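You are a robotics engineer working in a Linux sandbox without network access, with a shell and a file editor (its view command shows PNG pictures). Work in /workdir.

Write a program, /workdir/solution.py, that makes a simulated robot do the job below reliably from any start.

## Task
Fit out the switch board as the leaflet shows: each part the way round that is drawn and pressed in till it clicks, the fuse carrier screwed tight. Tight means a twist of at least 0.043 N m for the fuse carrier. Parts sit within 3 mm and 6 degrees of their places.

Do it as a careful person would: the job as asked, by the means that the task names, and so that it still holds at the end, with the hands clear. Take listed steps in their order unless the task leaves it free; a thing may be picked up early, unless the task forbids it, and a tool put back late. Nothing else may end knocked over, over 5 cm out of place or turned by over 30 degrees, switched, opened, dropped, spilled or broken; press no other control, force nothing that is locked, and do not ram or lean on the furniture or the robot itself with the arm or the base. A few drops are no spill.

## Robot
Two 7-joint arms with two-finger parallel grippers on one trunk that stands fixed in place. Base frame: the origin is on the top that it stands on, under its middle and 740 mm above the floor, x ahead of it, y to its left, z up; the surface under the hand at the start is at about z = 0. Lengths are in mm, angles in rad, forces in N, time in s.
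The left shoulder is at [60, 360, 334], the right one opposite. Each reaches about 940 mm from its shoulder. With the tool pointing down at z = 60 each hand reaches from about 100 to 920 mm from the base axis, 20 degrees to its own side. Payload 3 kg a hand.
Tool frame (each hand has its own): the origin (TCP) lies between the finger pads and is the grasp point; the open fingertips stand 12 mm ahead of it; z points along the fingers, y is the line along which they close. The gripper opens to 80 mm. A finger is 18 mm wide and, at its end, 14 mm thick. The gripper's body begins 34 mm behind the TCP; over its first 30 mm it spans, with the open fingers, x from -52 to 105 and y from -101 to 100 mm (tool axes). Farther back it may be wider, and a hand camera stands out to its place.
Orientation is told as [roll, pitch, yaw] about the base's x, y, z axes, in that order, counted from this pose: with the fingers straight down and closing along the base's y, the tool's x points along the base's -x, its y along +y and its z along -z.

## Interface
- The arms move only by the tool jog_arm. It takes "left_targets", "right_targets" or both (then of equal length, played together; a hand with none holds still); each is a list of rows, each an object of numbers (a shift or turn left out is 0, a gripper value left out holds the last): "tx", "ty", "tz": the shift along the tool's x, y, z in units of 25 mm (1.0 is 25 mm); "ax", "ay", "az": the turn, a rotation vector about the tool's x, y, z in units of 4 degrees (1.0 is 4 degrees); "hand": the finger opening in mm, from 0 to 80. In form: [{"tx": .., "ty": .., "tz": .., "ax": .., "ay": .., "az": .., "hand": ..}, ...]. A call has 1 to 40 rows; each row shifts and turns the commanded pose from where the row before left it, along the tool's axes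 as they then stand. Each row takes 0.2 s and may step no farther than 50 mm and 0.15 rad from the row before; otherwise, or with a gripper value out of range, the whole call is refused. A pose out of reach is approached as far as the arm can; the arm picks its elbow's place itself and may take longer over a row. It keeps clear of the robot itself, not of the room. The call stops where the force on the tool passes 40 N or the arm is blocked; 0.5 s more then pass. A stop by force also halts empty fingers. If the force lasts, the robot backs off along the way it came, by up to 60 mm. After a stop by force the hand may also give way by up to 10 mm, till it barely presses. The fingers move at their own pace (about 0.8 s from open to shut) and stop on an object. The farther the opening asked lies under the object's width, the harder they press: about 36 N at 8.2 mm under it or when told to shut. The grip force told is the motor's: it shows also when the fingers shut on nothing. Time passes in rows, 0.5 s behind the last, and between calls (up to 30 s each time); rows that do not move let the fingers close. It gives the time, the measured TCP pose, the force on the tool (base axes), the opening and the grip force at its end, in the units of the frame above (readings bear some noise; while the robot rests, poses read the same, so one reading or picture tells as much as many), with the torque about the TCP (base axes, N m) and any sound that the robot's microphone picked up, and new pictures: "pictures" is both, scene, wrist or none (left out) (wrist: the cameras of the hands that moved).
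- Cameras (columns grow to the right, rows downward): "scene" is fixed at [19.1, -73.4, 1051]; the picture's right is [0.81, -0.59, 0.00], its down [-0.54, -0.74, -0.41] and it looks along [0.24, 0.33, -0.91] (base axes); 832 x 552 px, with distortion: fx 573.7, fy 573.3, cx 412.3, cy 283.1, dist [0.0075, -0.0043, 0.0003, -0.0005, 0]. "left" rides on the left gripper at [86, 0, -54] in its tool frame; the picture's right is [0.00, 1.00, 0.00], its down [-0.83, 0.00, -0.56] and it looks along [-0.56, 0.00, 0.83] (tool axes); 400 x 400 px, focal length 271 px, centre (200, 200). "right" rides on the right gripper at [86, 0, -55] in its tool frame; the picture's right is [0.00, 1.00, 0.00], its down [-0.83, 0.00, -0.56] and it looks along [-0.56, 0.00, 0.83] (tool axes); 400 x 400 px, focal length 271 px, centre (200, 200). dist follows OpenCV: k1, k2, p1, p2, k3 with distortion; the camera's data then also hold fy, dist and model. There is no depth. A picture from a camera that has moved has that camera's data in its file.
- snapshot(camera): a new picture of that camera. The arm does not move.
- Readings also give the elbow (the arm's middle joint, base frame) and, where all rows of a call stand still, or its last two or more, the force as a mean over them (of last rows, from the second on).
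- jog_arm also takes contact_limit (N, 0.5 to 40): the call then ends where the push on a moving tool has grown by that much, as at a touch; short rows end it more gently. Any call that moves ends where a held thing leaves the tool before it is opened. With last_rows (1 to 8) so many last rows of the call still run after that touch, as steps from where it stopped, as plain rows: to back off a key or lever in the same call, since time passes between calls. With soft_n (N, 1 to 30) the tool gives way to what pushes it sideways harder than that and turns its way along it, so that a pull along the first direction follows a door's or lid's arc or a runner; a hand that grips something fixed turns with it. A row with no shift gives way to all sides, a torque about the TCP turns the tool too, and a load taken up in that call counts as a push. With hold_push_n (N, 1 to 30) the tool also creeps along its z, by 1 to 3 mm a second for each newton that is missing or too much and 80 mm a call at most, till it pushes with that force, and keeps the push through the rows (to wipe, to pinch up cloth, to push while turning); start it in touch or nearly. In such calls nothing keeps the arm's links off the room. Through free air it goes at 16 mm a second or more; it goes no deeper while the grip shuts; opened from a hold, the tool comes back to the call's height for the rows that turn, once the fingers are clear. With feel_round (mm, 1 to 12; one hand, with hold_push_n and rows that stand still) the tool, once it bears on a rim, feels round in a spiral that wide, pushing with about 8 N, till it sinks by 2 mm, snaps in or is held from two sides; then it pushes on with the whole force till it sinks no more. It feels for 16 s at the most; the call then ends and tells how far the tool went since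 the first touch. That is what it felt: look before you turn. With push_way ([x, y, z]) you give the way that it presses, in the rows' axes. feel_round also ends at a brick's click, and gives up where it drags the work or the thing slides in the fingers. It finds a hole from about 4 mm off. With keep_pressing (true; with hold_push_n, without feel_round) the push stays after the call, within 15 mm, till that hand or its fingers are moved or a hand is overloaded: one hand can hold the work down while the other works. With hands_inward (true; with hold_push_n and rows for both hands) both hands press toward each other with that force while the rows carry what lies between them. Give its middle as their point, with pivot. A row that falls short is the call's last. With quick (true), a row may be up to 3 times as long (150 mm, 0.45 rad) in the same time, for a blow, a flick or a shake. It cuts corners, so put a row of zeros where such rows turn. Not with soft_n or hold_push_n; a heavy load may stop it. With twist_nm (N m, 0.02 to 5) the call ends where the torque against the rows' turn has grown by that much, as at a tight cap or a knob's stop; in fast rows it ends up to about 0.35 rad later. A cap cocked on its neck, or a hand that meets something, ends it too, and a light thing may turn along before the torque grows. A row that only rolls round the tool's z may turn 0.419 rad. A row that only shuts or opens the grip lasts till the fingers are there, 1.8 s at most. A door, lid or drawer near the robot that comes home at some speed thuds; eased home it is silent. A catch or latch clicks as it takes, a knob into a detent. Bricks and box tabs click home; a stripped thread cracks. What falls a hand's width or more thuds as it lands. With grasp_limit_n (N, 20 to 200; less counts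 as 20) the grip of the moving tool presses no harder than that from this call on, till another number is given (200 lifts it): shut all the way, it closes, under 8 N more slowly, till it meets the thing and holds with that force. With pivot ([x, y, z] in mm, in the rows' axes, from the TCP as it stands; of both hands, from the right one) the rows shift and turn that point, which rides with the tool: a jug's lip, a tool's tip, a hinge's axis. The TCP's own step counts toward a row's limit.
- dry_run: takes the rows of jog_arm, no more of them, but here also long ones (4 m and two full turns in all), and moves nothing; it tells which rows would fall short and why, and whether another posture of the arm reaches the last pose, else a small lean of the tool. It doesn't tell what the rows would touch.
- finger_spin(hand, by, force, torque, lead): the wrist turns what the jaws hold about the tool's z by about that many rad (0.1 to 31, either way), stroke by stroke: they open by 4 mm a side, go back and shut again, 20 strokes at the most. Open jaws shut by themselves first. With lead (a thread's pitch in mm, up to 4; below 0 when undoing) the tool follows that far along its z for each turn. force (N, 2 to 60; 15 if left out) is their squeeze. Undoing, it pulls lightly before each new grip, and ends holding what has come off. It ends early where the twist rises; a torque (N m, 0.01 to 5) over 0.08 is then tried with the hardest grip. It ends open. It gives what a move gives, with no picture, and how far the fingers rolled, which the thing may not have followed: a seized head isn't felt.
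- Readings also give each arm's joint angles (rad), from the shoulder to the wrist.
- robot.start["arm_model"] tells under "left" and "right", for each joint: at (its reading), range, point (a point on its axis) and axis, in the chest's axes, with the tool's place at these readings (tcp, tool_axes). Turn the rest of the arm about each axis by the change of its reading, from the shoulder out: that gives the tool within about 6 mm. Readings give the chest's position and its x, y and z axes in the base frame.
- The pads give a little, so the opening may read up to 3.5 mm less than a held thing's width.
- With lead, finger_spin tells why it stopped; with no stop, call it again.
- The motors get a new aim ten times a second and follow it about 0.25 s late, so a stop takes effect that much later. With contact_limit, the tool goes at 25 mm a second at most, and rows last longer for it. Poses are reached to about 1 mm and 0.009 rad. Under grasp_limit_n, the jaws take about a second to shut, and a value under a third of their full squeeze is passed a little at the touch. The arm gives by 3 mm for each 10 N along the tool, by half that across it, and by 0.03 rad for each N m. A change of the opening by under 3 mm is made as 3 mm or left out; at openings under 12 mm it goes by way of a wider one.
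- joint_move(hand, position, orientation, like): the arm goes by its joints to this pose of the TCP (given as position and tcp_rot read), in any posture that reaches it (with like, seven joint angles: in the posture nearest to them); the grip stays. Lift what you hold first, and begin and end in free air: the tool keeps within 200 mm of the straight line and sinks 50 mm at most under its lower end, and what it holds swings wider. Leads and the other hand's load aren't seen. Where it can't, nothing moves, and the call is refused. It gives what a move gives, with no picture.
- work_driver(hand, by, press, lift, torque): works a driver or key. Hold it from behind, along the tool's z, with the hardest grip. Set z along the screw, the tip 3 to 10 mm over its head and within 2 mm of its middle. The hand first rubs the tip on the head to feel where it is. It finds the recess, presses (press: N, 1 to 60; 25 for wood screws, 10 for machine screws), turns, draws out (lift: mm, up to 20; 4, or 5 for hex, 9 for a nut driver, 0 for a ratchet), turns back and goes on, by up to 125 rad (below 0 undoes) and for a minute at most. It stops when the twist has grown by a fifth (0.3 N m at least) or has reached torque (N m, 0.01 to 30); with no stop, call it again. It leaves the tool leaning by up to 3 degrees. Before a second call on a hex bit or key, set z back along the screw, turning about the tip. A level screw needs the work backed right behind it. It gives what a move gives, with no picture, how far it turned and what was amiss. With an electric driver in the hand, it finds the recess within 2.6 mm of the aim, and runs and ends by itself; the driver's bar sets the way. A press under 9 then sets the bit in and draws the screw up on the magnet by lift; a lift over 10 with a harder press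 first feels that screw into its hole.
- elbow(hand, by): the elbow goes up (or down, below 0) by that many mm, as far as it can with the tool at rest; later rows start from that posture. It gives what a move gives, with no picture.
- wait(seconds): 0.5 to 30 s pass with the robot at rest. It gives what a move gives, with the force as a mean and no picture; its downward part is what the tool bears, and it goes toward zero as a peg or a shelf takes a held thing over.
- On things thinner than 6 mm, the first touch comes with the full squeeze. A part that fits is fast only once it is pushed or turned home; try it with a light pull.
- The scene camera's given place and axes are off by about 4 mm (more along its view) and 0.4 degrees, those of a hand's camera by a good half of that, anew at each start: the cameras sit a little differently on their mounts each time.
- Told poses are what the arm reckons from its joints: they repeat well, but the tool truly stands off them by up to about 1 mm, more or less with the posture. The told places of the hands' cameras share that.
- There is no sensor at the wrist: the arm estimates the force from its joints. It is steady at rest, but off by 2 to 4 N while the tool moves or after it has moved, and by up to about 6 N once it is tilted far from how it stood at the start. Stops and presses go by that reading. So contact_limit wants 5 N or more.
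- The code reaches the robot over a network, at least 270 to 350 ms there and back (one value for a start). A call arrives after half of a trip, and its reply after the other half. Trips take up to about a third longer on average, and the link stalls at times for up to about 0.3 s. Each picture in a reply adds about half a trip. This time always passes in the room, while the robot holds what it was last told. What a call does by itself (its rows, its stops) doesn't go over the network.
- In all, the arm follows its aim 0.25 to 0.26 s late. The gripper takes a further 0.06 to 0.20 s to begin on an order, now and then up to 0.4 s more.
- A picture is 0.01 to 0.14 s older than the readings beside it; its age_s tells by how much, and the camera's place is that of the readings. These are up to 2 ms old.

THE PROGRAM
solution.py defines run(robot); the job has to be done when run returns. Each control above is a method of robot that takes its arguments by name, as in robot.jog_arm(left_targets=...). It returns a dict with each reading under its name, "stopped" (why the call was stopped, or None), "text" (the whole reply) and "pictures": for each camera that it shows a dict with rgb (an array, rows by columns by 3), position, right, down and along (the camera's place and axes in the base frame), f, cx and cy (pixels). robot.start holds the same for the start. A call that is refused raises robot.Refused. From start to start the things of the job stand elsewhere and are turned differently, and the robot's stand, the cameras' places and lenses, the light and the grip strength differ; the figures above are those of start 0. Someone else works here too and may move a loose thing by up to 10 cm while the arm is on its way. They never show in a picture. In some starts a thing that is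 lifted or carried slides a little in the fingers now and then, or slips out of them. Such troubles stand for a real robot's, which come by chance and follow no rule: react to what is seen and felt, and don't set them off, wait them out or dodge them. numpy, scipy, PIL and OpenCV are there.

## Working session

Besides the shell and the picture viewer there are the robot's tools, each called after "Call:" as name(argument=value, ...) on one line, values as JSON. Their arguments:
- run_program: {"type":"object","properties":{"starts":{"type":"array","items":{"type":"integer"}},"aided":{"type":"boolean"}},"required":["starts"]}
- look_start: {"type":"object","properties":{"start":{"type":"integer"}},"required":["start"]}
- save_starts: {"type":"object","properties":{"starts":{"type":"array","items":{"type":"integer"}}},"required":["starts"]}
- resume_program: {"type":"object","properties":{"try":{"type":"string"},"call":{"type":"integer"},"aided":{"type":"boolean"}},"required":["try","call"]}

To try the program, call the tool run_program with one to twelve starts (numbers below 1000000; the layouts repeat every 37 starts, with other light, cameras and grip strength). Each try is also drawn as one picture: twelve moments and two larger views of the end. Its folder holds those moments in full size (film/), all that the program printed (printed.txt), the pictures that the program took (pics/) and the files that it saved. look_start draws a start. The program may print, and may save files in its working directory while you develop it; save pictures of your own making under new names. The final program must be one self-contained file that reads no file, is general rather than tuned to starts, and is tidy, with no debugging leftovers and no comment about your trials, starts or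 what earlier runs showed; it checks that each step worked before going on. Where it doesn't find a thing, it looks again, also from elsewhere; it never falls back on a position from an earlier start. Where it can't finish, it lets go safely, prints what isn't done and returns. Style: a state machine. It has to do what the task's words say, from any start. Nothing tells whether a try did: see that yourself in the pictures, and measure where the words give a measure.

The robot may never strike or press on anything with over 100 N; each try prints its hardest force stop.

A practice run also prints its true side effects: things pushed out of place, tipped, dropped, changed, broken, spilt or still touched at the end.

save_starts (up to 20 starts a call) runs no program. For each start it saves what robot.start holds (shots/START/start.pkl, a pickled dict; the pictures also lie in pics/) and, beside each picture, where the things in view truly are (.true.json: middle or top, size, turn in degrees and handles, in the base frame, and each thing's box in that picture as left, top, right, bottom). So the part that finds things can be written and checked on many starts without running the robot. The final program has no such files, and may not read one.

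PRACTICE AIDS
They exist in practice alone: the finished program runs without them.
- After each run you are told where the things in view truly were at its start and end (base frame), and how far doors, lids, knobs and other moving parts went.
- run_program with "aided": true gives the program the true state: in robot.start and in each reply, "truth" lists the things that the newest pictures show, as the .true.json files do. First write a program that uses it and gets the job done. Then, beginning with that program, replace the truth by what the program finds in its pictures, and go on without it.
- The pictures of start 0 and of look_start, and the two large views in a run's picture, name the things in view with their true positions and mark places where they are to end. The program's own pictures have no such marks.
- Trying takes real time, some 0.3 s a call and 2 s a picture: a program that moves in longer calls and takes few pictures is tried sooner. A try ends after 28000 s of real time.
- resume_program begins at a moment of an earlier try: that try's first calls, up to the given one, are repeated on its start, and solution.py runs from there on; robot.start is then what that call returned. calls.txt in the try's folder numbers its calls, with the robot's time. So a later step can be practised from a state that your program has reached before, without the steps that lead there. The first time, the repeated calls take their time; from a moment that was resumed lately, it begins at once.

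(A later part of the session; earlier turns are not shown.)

```bash
cd /workdir && sed -n 1,290p src/25_room.py
```

```text
# ----------------------------------------------------------------------------
# What lies on the bench
# ----------------------------------------------------------------------------

class Obstacle:
    """A box with rounded edges."""

    def __init__(self, pose, half, rounding=0.0):
        self.pose, self.half, self.rounding = pose, np.asarray(half, float), rounding

    @classmethod
    def between(cls, low, high, rounding=0.0, pose=np.eye(4)):
        return cls(pose @ shift(*np.add(low, high) / 2), np.subtract(high, low) / 2, rounding)

    def distance(self, points):
        beyond = abs((points - self.pose[:3, 3]) @ self.pose[:3, :3]) - self.half
        return norm(np.maximum(beyond, 0)) + np.minimum(beyond.max(-1), 0) - self.rounding

    def hides(self, points, eye):
        """Whether it stands between the eye and each point."""
        start, half = apply(inv(self.pose), eye), self.half + 0.8 * self.rounding
        rays = (points - eye) @ self.pose[:3, :3] + 1e-9
        near, far = (-start - np.sign(rays) * half) / rays, (-start + np.sign(rays) * half) / rays
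        return np.maximum(near.max(-1), 0) < np.minimum(far.min(-1), 1)

    def corners(self):
        return apply(self.pose, np.array(list(itertools.product((-1, 1), repeat=3))) * self.half)


def robot_body(shoulders):
    """The camera mast and the arms' feet, with the berth that the robot gives them."""
    parts = [Obstacle.between((0, 0, -50), (0, 0, 20), 52), Obstacle.between((-80, -25, 85), (70, 25, 106), 2),
             Obstacle.between((-2000, -20, 100), (15, 20, 2000), 14)]
    for x, y, _ in shoulders:
        parts += [Obstacle.between((x, y, -50), (x, y, 220), 101),
                  Obstacle.between((x - 150, y - 92, -50), (x + 25, y + 92, 22), 4),
                  Obstacle.between((x - 150, y - 70, 0), (x, y + 70, 130), 14)]
    return parts


def leaflet(foot, width=420.0):
    """An A3 sheet that leans back from the middle of its foot."""
    return Obstacle.between((0, -width / 2, -170), (300, width / 2, 0), pose=foot @ turn(Y, -63.5 * DEG))


class Thing:
    """One part of the job, and where it was seen last.

    It is sure once its face has been seen from near by, and askew if it lies or leans on something else.
    """

    def __init__(self, kind, pose):
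        self.kind, self.shape, self.pose, self.sure, self.askew = kind, SHAPES[kind], pose, False, False

    @property
    def middle(self):
        return apply(self.pose, self.shape.middle)

    def obstacle(self):
        return Obstacle.between(self.shape.low, self.shape.high, pose=self.pose)

    def pieces(self):
        return [Obstacle.between(points.min(0), points.max(0), pose=self.pose) for points, _ in self.shape.solids]

    def follow(self, views, least):
        """Refines its pose; tells whether the pictures show it there."""
        guess = self.pose if self.askew else rested(self.shape, self.pose, self.middle)
        slack, backdrop = ((3, 3, 2, 0.04, 0.04, 0.1), None) if self.askew else (ON_BENCH, "table")
        pose, match = fit(self.shape, guess, views, slack, reaches=(8, 6, 4, 3, 2, 1.5, 1.5), backdrop=backdrop)
        if self.kind in SMALL_PARTS and not self.askew:
            _, match, pose = max(examine(lookalikes(self.kind), pose, views).values(), key=lambda found: found.match)
            pose = nearest([pose @ spin for spin in spins(4)], guess)
        if match > least:
            self.pose = pose
        return match > least


Finding = collections.namedtuple("Finding", "score match pose")
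ON_BENCH, ANYHOW = (6, 6, 0.3, 0.002, 0.002, 0.2), (6, 6, 6, 0.2, 0.2, 0.2)
BIG_PARTS = ["back box", "grid plate", "board"]
MODULES = ["white switch"] * 4 + ["fan regulator", "socket", "red switch", "pilot lamp", "fuse holder", "charging port"]
SMALL_PARTS = MODULES + ["fuse carrier", "knob", "fuse stand"]
LOOKALIKES = [("white switch", "pilot lamp"), ("socket", "fan regulator"), ("red switch",), ("charging port",),
              ("fuse holder",), ("knob",), ("fuse carrier",), ("fuse stand",)]
MODULE_RESTS = [np.eye(4), turn(Y, -86 * DEG), turn(X, 83 * DEG), turn(X, np.pi)]
WAYS_ROUND = {"socket": 4, "fan regulator": 4, "white switch": 2, "red switch": 2, "fuse holder": 2}
END_FOR_END = shift(z=15.5) @ turn(X, np.pi)
RESTS = {"knob": [np.eye(4), turn(Y, -np.pi / 2)], "fuse carrier": [turn(Y, -np.pi / 2), turn(X, np.pi)],
         "fuse stand": [np.eye(4)]}


def lookalikes(kind):
    return next((group for group in LOOKALIKES if kind in group), ())


def rested(shape, rotation, place):
    """The pose of a shape, turned so, that lies on the bench with its middle over a place."""
    x, y, _ = apply(rotation, shape.middle)
    return shift(place[0] - x, place[1] - y, -apply(rotation, shape.corners)[:, 2].min()) @ rotation


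def spins(count):
    return [turn(Z, 2 * np.pi * k / count) for k in range(count)]


def nearest(poses, other):
    """The pose that is turned most like another."""
    return min(poses, key=lambda pose: norm(twist(pose, other)[3:]))


def tell_apart(kinds, pose, views, surround=0.0):
    """For each of some parts with one outline: (score, quality, pose) of the way round that fits best."""
    guesses = [(kind, pose @ spin) for kind in kinds for spin in spins(WAYS_ROUND.get(kind, 1))]
    scores, areas = rate_guesses([(SHAPES[kind], pose) for kind, pose in guesses], views, 0.6, surround)
    return {guesses[i][0]: (scores[i, 0], scores[i, 0] / areas[i], guesses[i][1]) for i in np.argsort(scores[:, 0])}


def bore_down(pose, views):
    """The knob's pose, turned end for end if need be so that its black bore lies in its underside."""
    rings = np.array([disc(diameter, 0, 0)[:16] for diameter in (3, 17)])
    vote = 0.0
    for view, (side, underside) in itertools.product(views, ((1, pose), (-1, pose @ END_FOR_END))):
        tint, seen = view.tints_at(apply(underside, rings))
        facing = max(-underside[:3, 2] @ unit(view.eye - underside[:3, 3]) - 0.2, 0)
        vote += side * seen.all() * facing * (np.diff(np.median(tint[..., 0], 1))[0] - 0.25) / gap(view.camera, pose)
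    return pose if vote >= 0 else rested(SHAPES["knob"], pose @ END_FOR_END, apply(pose, 8 * Z))


def examine(kinds, guess, views, surround=0.0):
    """For each of some parts with one outline: how its paints and its edges match, and its pose."""
    findings = {}
    for kind, (score, quality, pose) in tell_apart(kinds, guess, views, surround).items():
        shape, starts = SHAPES[kind], [pose] + [pose @ END_FOR_END] * (kind == "fuse carrier")
        fits = [fit(shape, rested(shape, start, apply(start, shape.middle)), views, ON_BENCH, reaches=(4, 3, 2, 1.5, 1.5))
                for start in starts]
        proofs = [(support - 0.4) * edges_in_sight(shape, pose, views) for pose, support in fits]
        pose, support = fits[int(proofs[-1] > proofs[0] + 4)]
        findings[kind] = Finding(score * (1 + support), min(1.25 * support, (support + quality) / 2),
                                 bore_down(pose, views) if kind == "knob" else pose)
    return findings


def identify(place, views, span=15.0, groups=LOOKALIKES):
    """What may lie near a place: the best finding for each kind of part."""
    steps = np.arange(-span - 16, span + 17, 2.0)
    patch = np.stack(np.broadcast_arrays(place[0] + steps, place[1] + steps[:, None], 12.0), -1)
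    seen = [view.tints_at(patch) for view in views]
    area = {paint: 4 * max(((likeness(tint, paint) > np.maximum(likeness(tint, "table"), 0.3)) & clear).sum()
                           for tint, clear in seen) for paint in PAINTS}
    guesses = []
    for group in groups:
        shape = SHAPES[group[0]]
        if all(area[paint] > least for paint, least in shape.telltales.items()):
            for rest in RESTS.get(group[0], MODULE_RESTS):
                yaws = np.arange(0, 180 if abs(rest[2, 2]) > 0.9 else 360, 15) * DEG
                guesses += [(group, rested(shape, turn(Z, yaw) @ rest, place)) for yaw in yaws]
    if not guesses:
        return {}
    steps = np.arange(-span, span + 1, 2.0)
    offsets = np.array([(x, y, 0) for x in steps for y in steps])
    scores, areas = rate_guesses([(SHAPES[group[0]], pose) for group, pose in guesses], views, 1.8, 0.6, offsets)
    best, tried, results = scores.max(1), [], {}
    for i in np.argsort(-best):
        group, pose = guesses[i]
        if len(tried) == 4 or best[i] < 0.7 * best.max():
            break
        if best[i] < 0.15 * areas[i] or any(g == group and norm(twist(p, pose)[3:]) < 0.6 for g, p in tried):
            continue
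        tried.append((group, pose))
        pose = shift(*offsets[scores[i].argmax()]) @ pose
        pose, _ = fit(SHAPES[group[0]], pose, views, ON_BENCH, reaches=(4, 3, 2))
        for kind, found in examine(group, pose, views, 0.6).items():
            if found.score > results.get(kind, (0,))[0]:
                results[kind] = found
    return results


def identify_askew(kind, place, views):
    """The best finding for a part that lies anyhow near a place."""
    shape, ranks = SHAPES[kind], np.arange(100)
    rotations = [turn(Z, 2.4 * k) @ turn(Y, np.arccos(1 - (k + 0.5) / 50)) @ turn(Z, spin * DEG)
                 for k in ranks for spin in (range(0, 180, 20) if kind in MODULES else [0])]
    guesses = [(shape, shift(*place) @ rotation @ shift(*-shape.middle)) for rotation in rotations]
    offsets = np.array(list(itertools.product(np.arange(-12, 13, 3.0), repeat=3)))
    scores, _ = rate_guesses(guesses, views, 2.0, 0.4, offsets)
    fits = [fit(shape, shift(*offsets[scores[i].argmax()]) @ guesses[i][1], views, ANYHOW, backdrop=None)
            for i in np.argsort(-scores.max(1))[:16]]
    scores, areas = rate_guesses([(shape, pose) for pose, _ in fits], views, 0.8, 0.4)
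    return max((Finding(score * support, (support + score / area) / 2, pose)
                for (pose, support), score, area in zip(fits, scores[:, 0], areas)), key=lambda found: found.score)


def best_of(results):
    return max(results, key=lambda kind: results[kind][0])


class Chart:
    """Pictures laid flat on a level plane over the bench."""

    CELL = 3.0
    XS, YS = np.arange(-30, 720, CELL), np.arange(-500, 960, CELL)

    def __init__(self, views, height, screens=()):
        self.points = np.stack(np.broadcast_arrays(self.XS[:, None], self.YS, height), -1)
        self.tints, self.seen = (np.array(layers) for layers in zip(*[view.tints_at(self.points) for view in views]))
        for view, seen in zip(views, self.seen):
            behind = view.eye + (self.points - view.eye) * view.eye[2] / (view.eye[2] - height)
            for screen in screens:
                seen[seen] = ~screen.hides(behind[seen], view.eye)
        self.known = self.seen.any(0)

    def like(self, paint):
        values = np.zeros(self.seen.shape, np.float32)
        values[self.seen] = likeness(self.tints[self.seen], paint)
        return values

    def mean(self, values):
        return np.float32((values * self.seen).sum(0) / np.maximum(self.seen.sum(0), 1))

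    def values_at(self, values, points):
        return sample(np.float32(values), (points[..., 1::-1] - (self.YS[0], self.XS[0])) / self.CELL)

    def bare(self):
        """Where any picture shows the bench."""
        table = self.like("table")
        shares = table / np.maximum(np.maximum(table, self.like("tan")), 0.4)
        return np.max([cv2.GaussianBlur(share, (0, 0), 0.8) for share in shares], 0) > 0.6

    def search(self, values, pattern, radius, yaws):
        """The best match of a turned pattern at each cell, from -1 to 1, and its turn."""
        steps = np.arange(-int(radius / self.CELL), int(radius / self.CELL) + 1) * self.CELL
        x, y = np.meshgrid(steps, steps, indexing="ij")
        scores = []
        for yaw in yaws:
            weights = np.float32(pattern(x * np.cos(yaw) + y * np.sin(yaw), y * np.cos(yaw) - x * np.sin(yaw)))
            weights /= 2 * np.where(weights > 0, weights[weights > 0].sum(), -weights[weights < 0].sum())
            scores.append(cv2.filter2D(np.float32(values), -1, weights, borderType=cv2.BORDER_CONSTANT))
        return np.max(scores, 0), yaws[np.argmax(scores, 0)]

    def peaks(self, scores, least, apart):
        """Cells of the best scores, best first."""
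        scores = scores.copy()
        while scores.max() > least:
            cell = np.unravel_index(scores.argmax(), scores.shape)
            yield cell
            scores[norm(self.points - self.points[cell]) < apart] = least


def beyond_plate(u, v):
    return np.maximum(abs(u) - PLATE_SIZE[0] / 2, abs(v) - PLATE_SIZE[1] / 2)


def locate(shape, chart, values, pattern, views, height, tilts=(np.eye(4),), slack=ON_BENCH):
    """The pose of the box, the plate or the board among the likely places in a chart, or None."""
    scores, yaws = chart.search(values, pattern, 135, np.arange(0, 180, 3) * DEG)
    found = []
    for cell in itertools.islice(chart.peaks(scores, 0.1, 15), 4):
        guess = shift(*chart.points[cell][:2], height) @ turn(Z, yaws[cell])
        near = [view for view in views if view.shows(apply(guess, shape.corners)).mean() > 0.2]
        if near:
            found += [fit(shape, guess @ tilt @ half, near, slack) for tilt in tilts for half in spins(2)]
    pose, support = max(found, key=lambda result: result[1], default=(None, 0))
    return pose if support > 0.43 else None


def find_box(views):
    """Finds the box by the shaded walls inside its rim."""
    chart = Chart(views, BOX_HEIGHT)
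    brightness, red, blue = np.moveaxis(chart.tints, -1, 0)
    shaded = (chart.seen & (brightness < -0.6) & (red - blue > 0.15)).any(0)

    def rim(u, v):
        beyond = beyond_plate(u, v)
        return 1.0 * ((beyond < -WALL) & (beyond > -WALL - 9)) - ((beyond > 3 - WALL) & (beyond < -1))

    return locate(SHAPES["back box"], chart, (2.0 * shaded - 1) * chart.known, rim, views, 0)


def find_plate(shape, views, height, **options):
    """Finds the plate, loose or fitted, by its grey face at this height."""
    chart, top = Chart(views, height), DECK * (shape is not SHAPES["grid plate"])

    def face(u, v):
        beyond = beyond_plate(u, v)
        slots = (abs(abs(v) - ROW) < BODY_LENGTH / 2) & (abs(u) < 3 * PITCH)
        return np.where(beyond < 0, ~slots, -1.0 * (beyond < 10))

    grey = (chart.tints[..., 0] > -0.1) & (chart.tints[..., 1] - chart.tints[..., 2] < -0.28)
    pose = locate(shape, chart, chart.mean(2.0 * grey - 1), face, views, height - top, **options)
    return None if pose is None else arrow_way(raised(pose, top), views) @ shift(z=-top)
```

```bash
cd /workdir && sed -n 290,520p src/25_room.py
```

```text
    return None if pose is None else arrow_way(raised(pose, top), views) @ shift(z=-top)


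def find_loose_plate(views):
    """Finds the plate on the bench, or else lying or leaning on the box."""
    shape, thick = SHAPES["grid plate"], PLATE_THICK + RIM
    tilts = [turn(X, a * DEG) @ turn(Y, b * DEG) for a in (-14, 0, 14) for b in (-14, 0, 14)]
    searches = itertools.chain([find_plate(shape, views, thick)], (
        find_plate(shape, views, thick + lift, tilts=tilts, slack=ANYHOW) for lift in (BOX_HEIGHT, 30, 12)))
    return next((pose for pose in searches if pose is not None), None)


def arrow_way(pose, views):
    """The plate's pose, turned if need be so that its y runs the way of the arrow: the head is the wider end."""
    x, y = np.meshgrid(np.arange(-10, 10.1, 0.5), np.arange(-8, 8.1, 0.5))
    points = np.stack([x, y, np.full_like(x, PRINT / 2)], -1)
    arrow = 1.0 * (SHAPES["grid plate"].colour_at(points.reshape(-1, 3)) == "red").reshape(x.shape)
    vote = 0.0
    for view in views:
        tint, seen = view.tints_at(apply(pose, points))
        vote += seen.all() * (tint[..., 1] * (arrow - arrow[::-1])).sum() / gap(view.camera, pose) ** 3
    return pose if vote >= 0 else pose @ turn(Z, np.pi)


class Room:
    """What stands where, and how far the board is fitted out."""

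    def __init__(self, shoulders, camera):
        self.body = robot_body(shoulders)
        self.walls = [Obstacle.between((725, -2000, 0), (2000, 2000, 2000)), Obstacle(shift(*camera), (0, 0, 0), 90),
                      Obstacle.between((-2000, -2000, 0), (2000, -610, 2000)),
                      Obstacle.between((-2000, -2000, 0), (-350, 2000, 2000))]
        self.leaflets = [leaflet(shift(440), 3000)]
        self.neighbour = Obstacle.between((0, -600, 0), (725, 2000, 115))
        self.edge = self.base = None
        self.things, self.clutter, self.bumps, self.fallen = [], [], [], set()
        self.done = 0

    @property
    def steps(self):
        """The leaflet's steps that are still to do."""
        return STEPS[self.done:]

    def furniture(self):
        return self.body + self.walls + self.leaflets + [self.neighbour] + self.clutter

    def obstacles(self, ignore=()):
        """All that is in the way; piece by piece if a thing that lies on something else is to be taken."""
        finely = any(thing.askew for thing in ignore)
        return self.furniture() + [box for thing in self.things if thing not in ignore
                                   for box in (thing.pieces() if finely else [thing.obstacle()])]

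    def chart_furniture(self, views):
        """Finds the leaflets and the edge to the neighbouring bench."""
        chart = Chart(views, 0.0, self.body + [thing.obstacle() for thing in self.things])
        bare = chart.bare()
        shares = bare.sum(0) / np.maximum(chart.known.sum(0), 1)
        ends = chart.YS[(shares < 0.12) & (chart.known.sum(0) > 60) & (chart.YS > 300)]
        self.edge = edge = ends[0] if len(ends) else chart.YS[-1]
        self.neighbour = Obstacle.between((0, edge + 85, 0), (725, 2000, 115))
        self.leaflets = [leaflet(shift(430, edge + 1100), 2000)]

        def foot(u, v):
            before, beside = (u < 0) & (u > -15), (u > 0) & (u < 70) & (abs(v) < 240)
            return np.where(abs(v) < 210, ((u > 0) & (u < 50)) - 1.0 * before, -0.7 * beside)

        chart.known[:, chart.YS > edge - 10] = False
        scores, yaws = chart.search(chart.known * (1 - 2.0 * bare), foot, 240, np.arange(-8, 8.1, 1) * DEG)
        seen = cv2.blur(np.float32(chart.known), (int(420 / chart.CELL), 3), borderType=cv2.BORDER_CONSTANT)
        scores *= (abs(chart.points[..., 0] - 500) < 110) * (chart.points[..., 1] < edge) / np.maximum(seen, 0.3) ** 0.5
        offsets = np.arange(-450, 451, chart.CELL)
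        band = np.stack(np.broadcast_arrays(np.arange(8, 40, chart.CELL)[:, None], offsets, 0.0), -1)
        for cell in chart.peaks(scores, 0.36, 400):
            line = shift(*chart.points[cell]) @ turn(Z, yaws[cell])
            covered = chart.values_at(chart.known * (1 - 4.0 * bare), apply(line, band)).mean(0)
            fits = np.convolve(covered, np.ones(int(420 / chart.CELL)), "same") - abs(offsets) / 200
            self.leaflets.append(leaflet(line @ shift(y=offsets[fits.argmax()])))

    def screens(self):
        """What may hide a small part from a camera."""
        return self.body + self.leaflets + [thing.obstacle() for thing in self.things if thing.kind in BIG_PARTS]

    def in_sight(self, place, views, count):
        """The nearest of the pictures that show a place and its surroundings."""
        ring = place + 22 * np.array([X, -X, Y, -Y, 0.5 * Z])
        ranked = []
        for view in views:
            free = view.shows(ring) & ~np.any([screen.hides(ring, view.eye) for screen in self.screens()], 0)
            if free[-1] and free.sum() >= 3:
                ranked.append((norm(view.eye - place) + 150 * (~free).sum(), view))
        return [view for _, view in sorted(ranked, key=lambda pair: pair[0])[:count]]

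    def past_screens(self, view, thing):
        """A picture without the big things that hide some of a small one."""
        corners = thing.obstacle().corners()
        return view.behind(*[other.obstacle().corners() for other in self.things if other.kind in BIG_PARTS
                             and other is not thing and other.obstacle().hides(corners, view.eye).sum() > 1
                             and thing.kind in SMALL_PARTS])

    def read_face(self, thing, view):
        """Settles a part's kind and way round by its face; a lookalike that bore that name takes the other."""
        if thing.kind in MODULES:
            loose = [thing.kind] + [step.kind for step in self.steps]
            results = tell_apart([kind for kind in lookalikes(thing.kind) if kind in loose], thing.pose, [view])
            kind = best_of(results)
            twins = [other for other in self.things if other.kind == kind != thing.kind and not other.sure]
            for other in twins[:1]:
                other.kind, other.shape = thing.kind, thing.shape
            thing.kind, thing.shape, thing.pose, thing.sure = kind, SHAPES[kind], results[kind][2], True

    def plausible(self, results):
        """Those findings that match well enough and lie in nothing else."""
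        return {kind: found for kind, found in results.items() if found.match > 0.4 and all(
            screen.distance(Thing(kind, found.pose).middle) + screen.rounding / 4 > 3 for screen in self.screens())}

    def near(self, place):
        """The things that may have been moved from, or to, a place; all of them if none is given."""
        return [thing for thing in self.things if place is None or thing.obstacle().distance(place) < 120]

    def find_big_parts(self, views, held, place=None):
        """Follows the box and the plate, or the board that they make, and looks for them afresh where that fails."""
        joined = self.base is not None and self.base.kind == "board"
        for kind in ["board"] if joined else BIG_PARTS[:2]:
            thing = next((thing for thing in self.things + held if thing.kind == kind), None)
            if thing is not None:
                good = [view for view in views if view.shows(apply(thing.pose, thing.shape.corners)).mean() > 0.5]
                if thing not in self.near(place) or not good or thing.follow(good, 0.5):
                    continue
            if kind == "back box":
                pose = find_box(views)
            else:
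                pose = find_plate(self.base.shape, views, DECK) if joined else find_loose_plate(views)
            if pose is None:
                continue
            if thing is None:
                thing = self.base if joined else Thing(kind, pose)
                self.things.append(thing)
            thing.pose = nearest([pose @ spin for spin in spins(2)], thing.pose) if self.done > 1 else pose
            thing.askew = abs(pose - rested(thing.shape, pose, thing.middle)).max() > 4 or pose[2, 2] < 0.999
            self.base = self.base if kind == "grid plate" else thing

    def find_small_parts(self, views, held, place=None):
        """Drops the parts that are gone from their places and looks for all that are missing."""
        for thing in self.near(place):
            good = [view for view in self.in_sight(thing.middle, views, 3) if norm(view.eye - thing.middle) < 400]
            if thing.kind in SMALL_PARTS and good and not thing.follow(good, 0.33):
                doubted = place is not None and norm((thing.middle - place)[:2]) < 30
                if doubted or any(view.shows_bench(thing.middle) for view in good):
                    self.things.remove(thing)
        others = self.chart_parts(views, self.missing(held), place)
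        for kind in self.fallen & set(self.missing(held)):
            self.find_fallen(kind, views)
        return others

    def missing(self, held):
        known = collections.Counter(each.kind for each in self.things + held + STEPS[:self.done])
        return list((collections.Counter(SMALL_PARTS) - known).elements())

    def find_fallen(self, kind, views):
        """Looks for a part in any pose on or beside the other things, where the pictures show its paints unexplained."""
        views = [view.against(self.things, self.furniture()) for view in views]
        points = np.stack(np.meshgrid(np.arange(20, 670, 4.0), np.arange(-480, self.edge, 4.0), np.arange(6, 96, 4.0)), -1)
        flat, votes = points.reshape(len(points), -1, 3), np.zeros(points.shape[:3], np.float32)
        for view in views:
            alike = np.max([likeness(view.tints(), paint) for paint in SHAPES[kind].telltales], 0)
            strange, pixels = np.float32(alike > view.explained + 0.1), view.project(flat)
            seen = (sample(view.open, pixels) > 0.99) & (sample(view.depth, pixels) > norm(flat - view.eye))
            votes += (seen * (sample(strange, pixels) - 0.35)).reshape(votes.shape)
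        votes = gaussian_filter(votes, 1.5)
        points, votes = points[votes > 0.2], votes[votes > 0.2]
        votes *= np.min([thing.obstacle().distance(points) for thing in self.things], 0) < 22
        for box in self.furniture() + [thing.obstacle() for thing in self.things if thing.kind in SMALL_PARTS]:
            votes[box.distance(points) < 4] = 0
        findings = []
        while len(findings) < 5 and votes.any():
            place = points[votes.argmax()]
            votes[norm(points - place) < 22] = 0
            near = [view for view in views if view.shows(place[None])[0]
                    and sample(view.depth, view.project(place[None, None]))[0, 0] > norm(place - view.eye)]
            if len(near) > 1:
                findings.append(identify_askew(kind, place, sorted(near, key=lambda view: norm(place - view.eye))[:3]))
        findings = [found for found in findings if found.match > 0.4 and self.has_space(Thing(kind, found.pose))]
        found = max(findings, key=lambda found: found.score, default=None)
        if found:
            self.things.append(Thing(kind, found.pose))
            self.things[-1].askew = True

    def has_space(self, thing):
        """Whether a thing would stick neither in the bench nor in another."""
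        core = thing.middle + (apply(thing.pose, thing.shape.bulk) - thing.middle) * np.array([0, 0.4, 0.75])[:, None, None]
        core = core.reshape(-1, 3)
        return core[:, 2].min() > 0 and all((other.shape.colour_at(apply(inv(other.pose), core)) == "table").all()
                                            for other in self.things)

    def chart_parts(self, views, kinds, place=None):
        """Adds those of the wanted small parts that the pictures show; gives the boxes round all else."""
        chart = Chart(views, 10.0, self.screens())
        x, y = chart.points[..., 0], chart.points[..., 1]
        taken = chart.known & ~chart.bare() & (y < self.edge - 5) & (x > 20) & (x < 670)
        for thing in self.things:
            taken &= thing.obstacle().distance(chart.points) > 8
        blobs = cv2.GaussianBlur(np.float32(taken), (0, 0), 2.5) - 0.6 * cv2.GaussianBlur(np.float32(taken), (0, 0), 9)
        blobs *= (y > -420) & (place is None or norm(chart.points - place) < 260)
        sightings = []
        for cell in chart.peaks(blobs, 0.12, 34):
            near = self.in_sight(chart.points[cell], views, 3)
            results = self.plausible(identify(chart.points[cell], near)) if near else {}
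            if results:
                kind = best_of(results)
                sightings.append((results[kind].score, Thing(kind, results[kind].pose).middle, results))
        places, distinct = [thing.middle for thing in self.things], []
        for _, middle, results in sorted(sightings, key=lambda sighting: -sighting[0]):
            if all(norm(middle - other) > 28 for other in places):
                places.append(middle)
                distinct.append(results)
        values = np.array([[results[kind].score * results[kind].match ** 2 if kind in results else 0 for kind in kinds]
                           for results in distinct]).reshape(len(distinct), len(kinds))
        for i, j in zip(*linear_sum_assignment(values, maximize=True)):
            if values[i, j] > 0:
                self.things.append(Thing(kinds[j], distinct[i][kinds[j]].pose))
                taken &= self.things[-1].obstacle().distance(chart.points) > 12
                self.clutter = [box for box in self.clutter if box.distance(self.things[-1].middle) > 0
                                or box.half.max() > 40 or kinds[j] in self.fallen]
        count, labels = cv2.connectedComponents(cv2.morphologyEx(np.uint8(taken), cv2.MORPH_OPEN, np.ones((3, 3))))
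        boxes = [cv2.minAreaRect(np.float32(chart.points[labels == label][:, :2])) for label in range(1, count)]
        return [Obstacle(shift(*middle) @ turn(Z, angle * DEG), (*np.add(size, 4) / 2, 22))
                for middle, size, angle in boxes]
```

```bash
cd /workdir && cat src/40_plan.py
```

```text
# ----------------------------------------------------------------------------
# The leaflet's steps, and the grips that serve them
# ----------------------------------------------------------------------------

class Step:
    """One part and its seat, in the frame of the box."""

    def __init__(self, kind, column=0.0, row=0.0, height=0.0, depth=BODY, turns=1):
        self.kind, self.depth = kind, depth
        self.seats = [shift(column * PITCH, row * ROW, DECK + height) @ turn(Z, 2 * np.pi * k / turns)
                      for k in range(turns)]


STEPS = [Step("grid plate", depth=RIM, turns=2),
         *[Step("white switch", column, 1) for column in (-2.5, -1.5, -0.5, 0.5)],
         Step("fan regulator", 2, 1),
         Step("socket", -2, -1),
         Step("red switch", -0.5, -1),
         Step("pilot lamp", 0.5, -1, turns=2),
         Step("fuse holder", 1.5, -1),
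         Step("charging port", 2.5, -1, turns=2),
         Step("fuse carrier", 1.5, -1, height=FLANGE + 1.5, depth=21.5, turns=12),
         Step("knob", 2, 1, height=FLANGE + 1, depth=10.0, turns=12)]


def board(steps):
    """The shape of the box with the parts of these steps on it."""
    solids = list(SHAPES["back box"].solids)
    for step in steps:
        hidden = -PLATE_THICK if step.kind == "grid plate" else 0
        solids += [(apply(step.seats[0], points), paint) for points, paint in SHAPES[step.kind].solids
                   if points[:, 2].max() > hidden]
    return Shape(solids, spacing=3.0)


class Way(collections.namedtuple("Way", "cost thing hand grip width posture purpose goal spare", defaults=[None] * 7 + [()])):
    """How a thing is to be taken, what is to be done with it next, where it may go and what space it has to spare."""

    def __lt__(self, other):
        return self.cost < other.cost

    def __bool__(self):
        return bool(np.isfinite(self.cost))


NO_WAY = Way(np.inf)
DEAD_END = 30.0
HOVER = 70.0
SPARE = 14.0
CAP, KNOB = 16.0, 27.0
BAR = 2 * ROW - SLOT
TILTS = (0, -8, 8, -16, 16, -24, 24, -31, 33, 43, 53)
MEETINGS = [shift(x, y, z) for z in (130, 180) for x in (420, 380, 340) for y in (0, -70, 90)]


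def front_grips(kind):
    """The part's poses in the tool frame with which it can be fitted, and its width there."""
    if kind == "grid plate":
        return [inv(shift(s * PITCH / 2, 0, -1.5) @ turn(Z, yaw) @ DOWN) for s in (-1, 1) for yaw in (0, np.pi)], BAR
    if kind == "knob":
        return [inv(shift(z=13) @ turn(Z, yaw * DEG) @ DOWN) for yaw in range(0, 360, 30)], KNOB
    if kind == "fuse carrier":
        return [inv(shift(z=18) @ turn(Z, yaw * DEG) @ DOWN) for yaw in range(0, 360, 30)], CAP
    return [inv(shift(z=12.5) @ turn(Z, yaw) @ DOWN) for yaw in (0, np.pi)], FLANGE_LENGTH


def extent(shape, axis):
    return abs(axis) @ (shape.high - shape.low)


def from_above(point, closing, tilt=0.0, tips=2.0):
    """The tool's pose that closes along a level line over a point, with its fingertips at a given height."""
    closing = unit(closing * (1, 1, 0))
    height = tips + FINGERTIP * np.cos(tilt) + 9 * abs(np.sin(tilt))
    return frame(np.cross(closing, -Z), closing, -Z, (*point[:2], height)) @ turn(Y, tilt)


def side_grip(kind, pose):
    """For a part that lies on its side: the grip that leaves its face to the other hand, and its width there."""
    closing = np.cross(Z, pose[:3, 2])
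    if kind == "fuse carrier":
        return inv(from_above(apply(pose, (0, 0, -3)), closing)) @ pose, CAP
    across = abs(closing @ pose[:3, 0]) > 0.7
    width = extent(SHAPES[kind], X) - 3 if across else BODY_LENGTH
    point = apply(pose, (0, 0, -12.5))
    return inv(from_above(point, closing, tips=max(point[2] - 9, 2))) @ pose, width


def taking_grip(kind, side):
    """The front grip with which the other hand takes a part out of a side grip, and its width there."""
    toward = unit(inv(side)[:3, 2] * (1, 1, 0))
    if kind != "fuse carrier":
        toward = np.round(toward)
    grips, width = front_grips(kind)
    grip = inv(frame(toward, np.cross(-Z, toward), -Z, inv(grips[0])[:3, 3]))
    return grip, width if kind == "fuse carrier" else extent(SHAPES[kind], grip[1, :3])


def heading(pose):
    """The bearing of a part's axis if that is about level, else of its x."""
    return np.arctan2(*pose[1::-1, 2 if abs(pose[2, 2]) < 0.5 else 0])


def carrying_grips(thing, done):
    """(doubt, grip, width) for carrying a thing to another place, the least doubtful first."""
    if thing.kind == "board" and done > 3:
        return [(0, grip @ inv(STEPS[3].seats[0]), FLANGE_LENGTH) for grip in front_grips(STEPS[3].kind)[0]]
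    if thing.kind in ("grid plate", "board"):
        return [(0, grip @ shift(z=-DECK * (thing.kind == "board")), BAR) for grip in front_grips("grid plate")[0]]
    if thing.kind == "back box":
        return [(0, inv(turn(Z, k * np.pi / 2) @ shift((PLATE_SIZE[k % 2] - WALL) / 2, 0, BOX_HEIGHT - 8)
                        @ turn(Z, yaw * DEG) @ DOWN), WALL) for k in range(4) for yaw in (-90, 90)]
    pose, grips = thing.pose, []
    bulk = apply(pose, thing.shape.bulk)
    for yaw in range(0, 360, 15):
        closing, beside = turn(Z, heading(pose) + yaw * DEG)[:3, :2].T
        span, breadth = apply(pose, thing.shape.corners) @ closing, bulk @ beside
        skew = 0 if yaw % 90 == 0 or thing.kind == "knob" else 2 + abs(np.sin(2 * yaw * DEG))
        for offset, depth, tilt in itertools.product((0, -0.25, 0.25), (18, 11, 7)[:2 + thing.askew], TILTS):
            point = (closing * (span.min() + np.ptp(span) / 2)
                     + beside * (breadth.min() + np.ptp(breadth) * (0.5 + offset)))
            tool = from_above(point, closing, tilt * DEG, max(bulk[:, 2].max() - depth, 2))
            doubt = skew + abs(tilt) / 50 + 2 * abs(offset) + (18 - depth) / 12
            grips.append((doubt, inv(tool) @ pose, 4 * np.ceil(np.ptp(span) / 4)))
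    return sorted(grips, key=lambda grip: grip[0])


def wrong_way_up(kind, pose):
    return pose[2, 2] < (0.9 if kind == "knob" else -0.5)


def rests_for(thing):
    """How a thing may be laid down: as it lies or, if it lies the wrong way up, tipped so far that it topples on."""
    pose = thing.pose
    if thing.kind in BIG_PARTS:
        return [np.eye(4)]
    tipped = [turn(turn(Z, heading(pose) + yaw * DEG)[:3, 0], 70 * DEG) @ pose for yaw in range(0, 360, 90)]
    return [pose] + [rest for rest in tipped if wrong_way_up(thing.kind, pose) and rest[2, 2] > pose[2, 2] + 0.4]


def approach(tool):
    """The short path to a grasp or a seat."""
    return [tool @ shift(z=-HOVER), tool @ shift(z=-HOVER / 3), tool]


class Planner:
    """Weighs which thing is taken next, by which hand and how, and where it goes."""

    def __init__(self, room, hands):
        self.room, self.hands, self.site = room, hands, None

    def grasp_costs(self, hand, thing, poses, grips, width):
        """Costs and postures for taking a thing from poses, or leaving it there; more where the camera can't see it."""
        paths = np.reshape([approach(pose @ inv(grip)) for pose, grip in zip(poses, grips)], (-1, 3, 4, 4))
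        costs, postures = hand.reach(paths, hand_balls(min(width + SPARE, OPEN)), ignore=[thing])
        if thing.kind in SMALL_PARTS and len(paths):
            middles = np.array([apply(pose, thing.shape.middle) for pose in poses])
            costs += 0.7 * self.room.base.obstacle().hides(middles[:, None], (paths[:, :2] @ CAMERA)[..., :3, 3]).sum(1)
        return costs, postures

    def seating(self, hand, step, grip):
        """Cost, posture and seat for fitting a part that is held so."""
        balls = np.vstack([hand_balls(54), load_balls(SHAPES[step.kind], grip)])
        paths = [approach(self.room.base.pose @ seat @ inv(grip)) for seat in step.seats]
        costs, postures = hand.reach(paths, balls, self.room.things)
        costs[1:] += 0.5 * (len(step.seats) == 2 and step.kind != "grid plate")
        return costs.min(), postures[costs.argmin()], step.seats[costs.argmin()]

    def meeting(self, giver, kind, side, taking):
        """Cost, postures and the part's pose for a handover, both hands leaning to their own sides."""
        lean = turn(Z, -giver.side * np.pi / 2) @ DOWN @ turn(Y, -45 * DEG) @ side
        poses = [place @ lean for place in MEETINGS]
        given, giving = giver.reach([[pose @ inv(side), pose @ inv(side) @ shift(z=-HOVER)] for pose in poses],
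                                    hand_balls(OPEN), wanted=25)
        taken, taking = giver.partner.reach([approach(pose @ inv(taking)) for pose in poses], hand_balls(OPEN), wanted=25)
        costs = given + taken + [pose[2, 3] / 200 + sum(
            thing.obstacle().distance(pose[:3, 3] * (1, 1, 0) + 30 * Z) < 50
            for thing in self.room.things if thing.kind in BIG_PARTS) for pose in poses]
        best = costs.argmin()
        return costs[best], giving[best], taking[best], poses[best]

    def direct(self, step, thing, poses):
        """For each pose of a part, the best way to its seat."""
        best = [NO_WAY] * len(poses)
        if wrong_way_up(thing.kind, poses[0]) or thing.askew and thing.kind in SMALL_PARTS:
            return best
        for hand in self.hands:
            if poses[0][2, 2] > 0.9:
                (grips, width), purpose = front_grips(thing.kind), State.INSERT
                ways = [(grip, self.seating(hand, step, grip)[0]) for grip in grips]
            else:
                (grip, width), purpose = side_grip(thing.kind, poses[0]), State.HAND_OVER
                taking, _ = taking_grip(thing.kind, grip)
                ways = [(grip, min(self.seating(hand.partner, step, taking)[0], 4.0)
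                         + (4 if abs(taking[1, 1]) < 0.9 and thing.kind != "fuse carrier" else 0))]
            for grip, later in ways:
                if np.isfinite(later):
                    costs, postures = self.grasp_costs(hand, thing, poses, [grip] * len(poses), width)
                    best = [min(old, Way(cost + later, thing, hand, grip, width, posture, purpose))
                            for old, cost, posture in zip(best, costs, postures)]
        return best

    def pickups(self, thing, rest=None):
        """The best ways to lift a thing from where it lies, if asked so that it can be laid down another way."""
        ways, grips, balls = [], carrying_grips(thing, self.room.done), hand_balls(OPEN)
        if rest is not None and thing.kind in SMALL_PARTS:
            tools = rested(thing.shape, rest, (0, 0)) @ inv([grip for _, grip, _ in grips])
            grips = list(itertools.compress(grips, clearance(placed(tools, balls), balls[:, 3], []) > 0))
        for start in range(0, len(grips), 130):
            if ways and min(ways).cost < grips[start][0] + 0.6:
                break
            some = sorted(grips[start:start + 130], key=lambda grip: grip[2])
            for width, group in itertools.groupby(some, key=lambda grip: grip[2]):
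                doubts, alike, _ = zip(*group)
                for hand in self.hands:
                    costs, postures = self.grasp_costs(hand, thing, [thing.pose] * len(alike), alike, width)
                    ways += [Way(cost, thing, hand, grip, width, posture, State.SET_DOWN)
                             for cost, grip, posture in zip(costs + doubts, alike, postures) if np.isfinite(cost)]
        return sorted(ways)[:6]

    def free_poses(self, thing, rest, obstacles):
        """Poses on the bench with the most room round them, those between the arms first."""
        cell = 10
        xs, ys = np.arange(100, 620, cell), np.arange(-340, self.room.edge, cell)
        points = np.stack(np.broadcast_arrays(xs[:, None], ys, 10.0), -1)
        room = np.float32(np.min([obstacle.distance(points) for obstacle in obstacles], 0))
        points = points[(points[..., 0] > 190) & (points[..., 0] < 520)]
        poses = []
        for yaw in range(0, 360, 45 if thing.kind in BIG_PARTS else 30):
            pose = rested(thing.shape, turn(Z, yaw * DEG) @ rest, (0, 0))
            outline = points[:, None] + apply(pose, load_balls(thing.shape, np.eye(4))[:, :3])
            free = sample(room, (outline[..., 1::-1] - (ys[0], xs[0])) / cell).min(1) - 14
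            merit = np.where(free > 4, np.minimum(free, 60) - 0.08 * norm(points - (370, 40, 10)), -np.inf)
            for _ in range(6):
                if np.isfinite(merit.max()):
                    place = points[merit.argmax()]
                    poses.append(shift(*place[:2]) @ pose)
                    merit[norm(points - place) < 60] = -np.inf
        return poses

    def plate_costs(self):
        """For each hand, how awkward it is to take the plate: where it lies, or where the other hand can put it."""
        plate = next((thing for thing in self.room.things if thing.kind == "grid plate"), None)
        if plate is None:
            return np.zeros(len(self.hands))
        grips = front_grips(plate.kind)[0]
        poses = np.repeat([plate.pose, *self.free_poses(plate, plate.pose, self.room.obstacles([plate]))], len(grips), 0)
        costs = np.array([self.grasp_costs(hand, plate, poses, itertools.cycle(grips), BAR)[0] for hand in self.hands])
        costs = costs.reshape(len(self.hands), -1, len(grips)).min(2)
        return np.minimum(np.minimum(costs[:, 0], 1 + costs.max(0).min()), 8) / 2

    def board_costs(self, poses):
        """How awkward the work is with the box at each of these poses, also if it gets shifted a little."""
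        poses = np.array(poses)
        costs = self.seat_costs(poses)
        for offset in 8 * np.array([X, -X, Y, -Y]):
            left = costs < 4
            if left.any():
                costs[left] = np.clip(self.seat_costs(shift(*offset) @ poses[left]), costs[left], 4)
        return costs

    def seat_costs(self, poses):
        """How awkward the seats are to reach and the carrier to turn, with the box at each of these poses."""
        balls, spin = hand_balls(CAP + 8), np.array(STEPS[-2].seats) @ inv(front_grips("fuse carrier")[0][0])
        free = clearance(placed(poses[:, None] @ spin, balls), balls[:, 3], self.room.leaflets).min(1)
        worst = np.where(free > 8, 0.0, np.inf)
        for step in self.room.steps:
            grips, left = front_grips(step.kind)[0][:4], np.isfinite(worst)
            paths = [approach(raised(pose, 5) @ step.seats[0] @ inv(grip)) for pose in poses[left] for grip in grips]
            costs = np.array([hand.reach(paths, hand_balls(54), self.room.things)[0] for hand in self.hands])
            if step.kind == "grid plate":
                costs += self.plate_costs()[:, None]
            worst[left] = np.maximum(worst[left], costs.min(0).reshape(-1, len(grips)).min(1))
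        return worst

    def loose_parts(self):
        return [thing for thing in self.room.things if thing.kind in SMALL_PARTS and thing.kind != "fuse stand"]

    def in_the_way(self, pose):
        """The loose parts that lie where the box would stand at this pose."""
        site = Obstacle.between(SHAPES["back box"].low, SHAPES["back box"].high, pose=pose)
        return [part for part in self.loose_parts() if site.distance(part.obstacle().corners()).min() < 8]

    def destinations(self, thing, rest, spare):
        """Poses at which a thing may be left, and what each costs from there on."""
        room = self.room
        poses = self.free_poses(thing, rest, room.obstacles([thing]) + list(spare))
        if thing is room.base:
            if thing in room.things:
                poses += self.free_poses(thing, rest, room.obstacles([thing] + self.loose_parts()) + list(spare))
            elif not self.in_the_way(self.site):
                poses.append(self.site)
            return poses, self.board_costs(poses) + [0.7 * len(self.in_the_way(pose)) for pose in poses] if poses else []
        if wrong_way_up(thing.kind, rest) or thing.askew:
            return poses, np.full(len(poses), 14 - 10 * max(rest[2, 2], -0.95) * wrong_way_up(thing.kind, rest))
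        step = next(step for step in room.steps if step.kind == thing.kind)
        return poses, np.minimum([way.cost for way in self.direct(step, thing, poses)], DEAD_END) if poses else []

    def detour(self, thing, spare=()):
        """The best way to carry a thing to a better place, or to turn it over."""
        ways = [NO_WAY]
        for rest in rests_for(thing):
            starts = self.pickups(thing, rest)
            poses, later = self.destinations(thing, rest, spare) if starts else ([], [])
            for way in starts if poses else []:
                costs = self.grasp_costs(way.hand, thing, poses, [way.grip] * len(poses), way.width)[0] + later
                ways.append(way._replace(cost=way.cost + 1 + costs.min(), goal=poses[costs.argmin()], spare=spare))
        return min(ways)

    def rescue(self):
        """The way to lay a thing on the bench that has fallen on something else; the plate is fitted from there."""
        return min([self.detour(thing) for thing in self.room.things if thing.askew and thing.kind != "grid plate"],
                   default=NO_WAY)

    def move_board(self):
        """The way to carry the board to a better place, or first a part that lies there."""
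        way = self.detour(self.room.base)
        if not way:
            return self.make_room(self.room.base)
        self.site, spare = way.goal, [Obstacle.between((-100, -90, 0), (100, 90, 60), 10, way.goal)]
        return min([self.detour(part, spare) for part in self.in_the_way(way.goal)], default=way)

    def make_room(self, thing):
        """The way to carry off a neighbour that keeps the hands from a thing, the culprit first if there is one."""
        room, spare = self.room, [Obstacle(shift(*thing.middle), (0, 0, 0), 150)]
        fixed = [thing] + [other for other in room.things if other.kind == "fuse stand"] + [room.base] * (room.done > 1)
        distances = {other: thing.obstacle().distance(other.obstacle().corners()).min() + 200 * (other is room.base)
                     for other in room.things if other not in fixed and other.obstacle().distance(thing.middle) < 160}
        near = sorted(distances, key=distances.get)
        for other in itertools.chain((other for other in near if self.frees(thing, [other])), near):
            way = self.detour(other, spare)
            if way:
                self.site = way.goal
                return way
        return NO_WAY

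    def frees(self, thing, others, base=None):
        """Whether a thing can be lifted well once others are gone, if given with another shape on the box."""
        things, shape = self.room.things, self.room.base.shape
        self.room.things, self.room.base.shape = [each for each in things if each not in others], base or shape
        ways = self.pickups(thing)
        self.room.things, self.room.base.shape = things, shape
        return bool(ways) and ways[0].cost < (4 if base is None else 3)

    def preparation(self):
        """While the board is bare: the way to move it if it stands badly, or a part that it would shut in."""
        room, finished = self.room, board(STEPS[:-2])
        if self.board_costs([room.base.pose])[0] > 3:
            return self.move_board()
        loose = [thing for thing in room.things if thing is not room.base and thing.kind != "fuse stand"]
        for thing in self.loose_parts():
            if room.base.obstacle().distance(thing.middle) < 170 and not self.frees(thing, loose, finished):
                way = self.detour(thing)
                way = way if way.cost < 7 else self.make_room(thing) or way
                if way:
                    return way
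        return NO_WAY

    def next_way(self, parts):
        """The best way to bring one of these parts nearer to its seat."""
        step = self.room.steps[0]
        if np.isinf([self.seating(hand, step, grip)[0] for hand in self.hands for grip in front_grips(step.kind)[0]]).all():
            return self.move_board()
        way = min(self.direct(step, thing, [thing.pose])[0] for thing in parts)
        if way.cost > 3.5:
            way = min(way, *[self.detour(thing) for thing in parts])
        return way if way.cost < DEAD_END else min(self.make_room(thing) for thing in parts) or way

    def viewpoint(self, place, side):
        """Cost, hand, posture and pose for a free look at a place, if possible from a given side."""
        poses = np.array([shift(*place) @ turn(Z, yaw * DEG) @ DOWN @ turn(Y, tilt * DEG) @ shift(z=-distance)
                          for distance in (190, 240) for tilt in (0, -20) for yaw in range(0, 360, 30)])
        eyes = (poses @ CAMERA)[:, :3, 3]
        extra = norm(eyes - place) / 95
        extra += [5 * any(screen.hides(place[None], eye)[0] for screen in self.room.screens()
                          if screen.distance(place) > 0) for eye in eyes]
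        extra -= 3 * unit(eyes - place) @ side
        options = []
        for hand in self.hands:
            costs, postures = hand.reach(poses[:, None], hand.balls(), wanted=25)
            hindered = hand.load.kind in BIG_PARTS if hand.load else hand.partner.load is not None
            costs += extra + 0.3 * abs(postures - hand.joints).max(1) + (0, 20 if hand.load else 10)[hindered]
            options.append((costs.min(), hand, postures[costs.argmin()], poses[costs.argmin()]))
        return min(options, key=lambda option: option[0])
```

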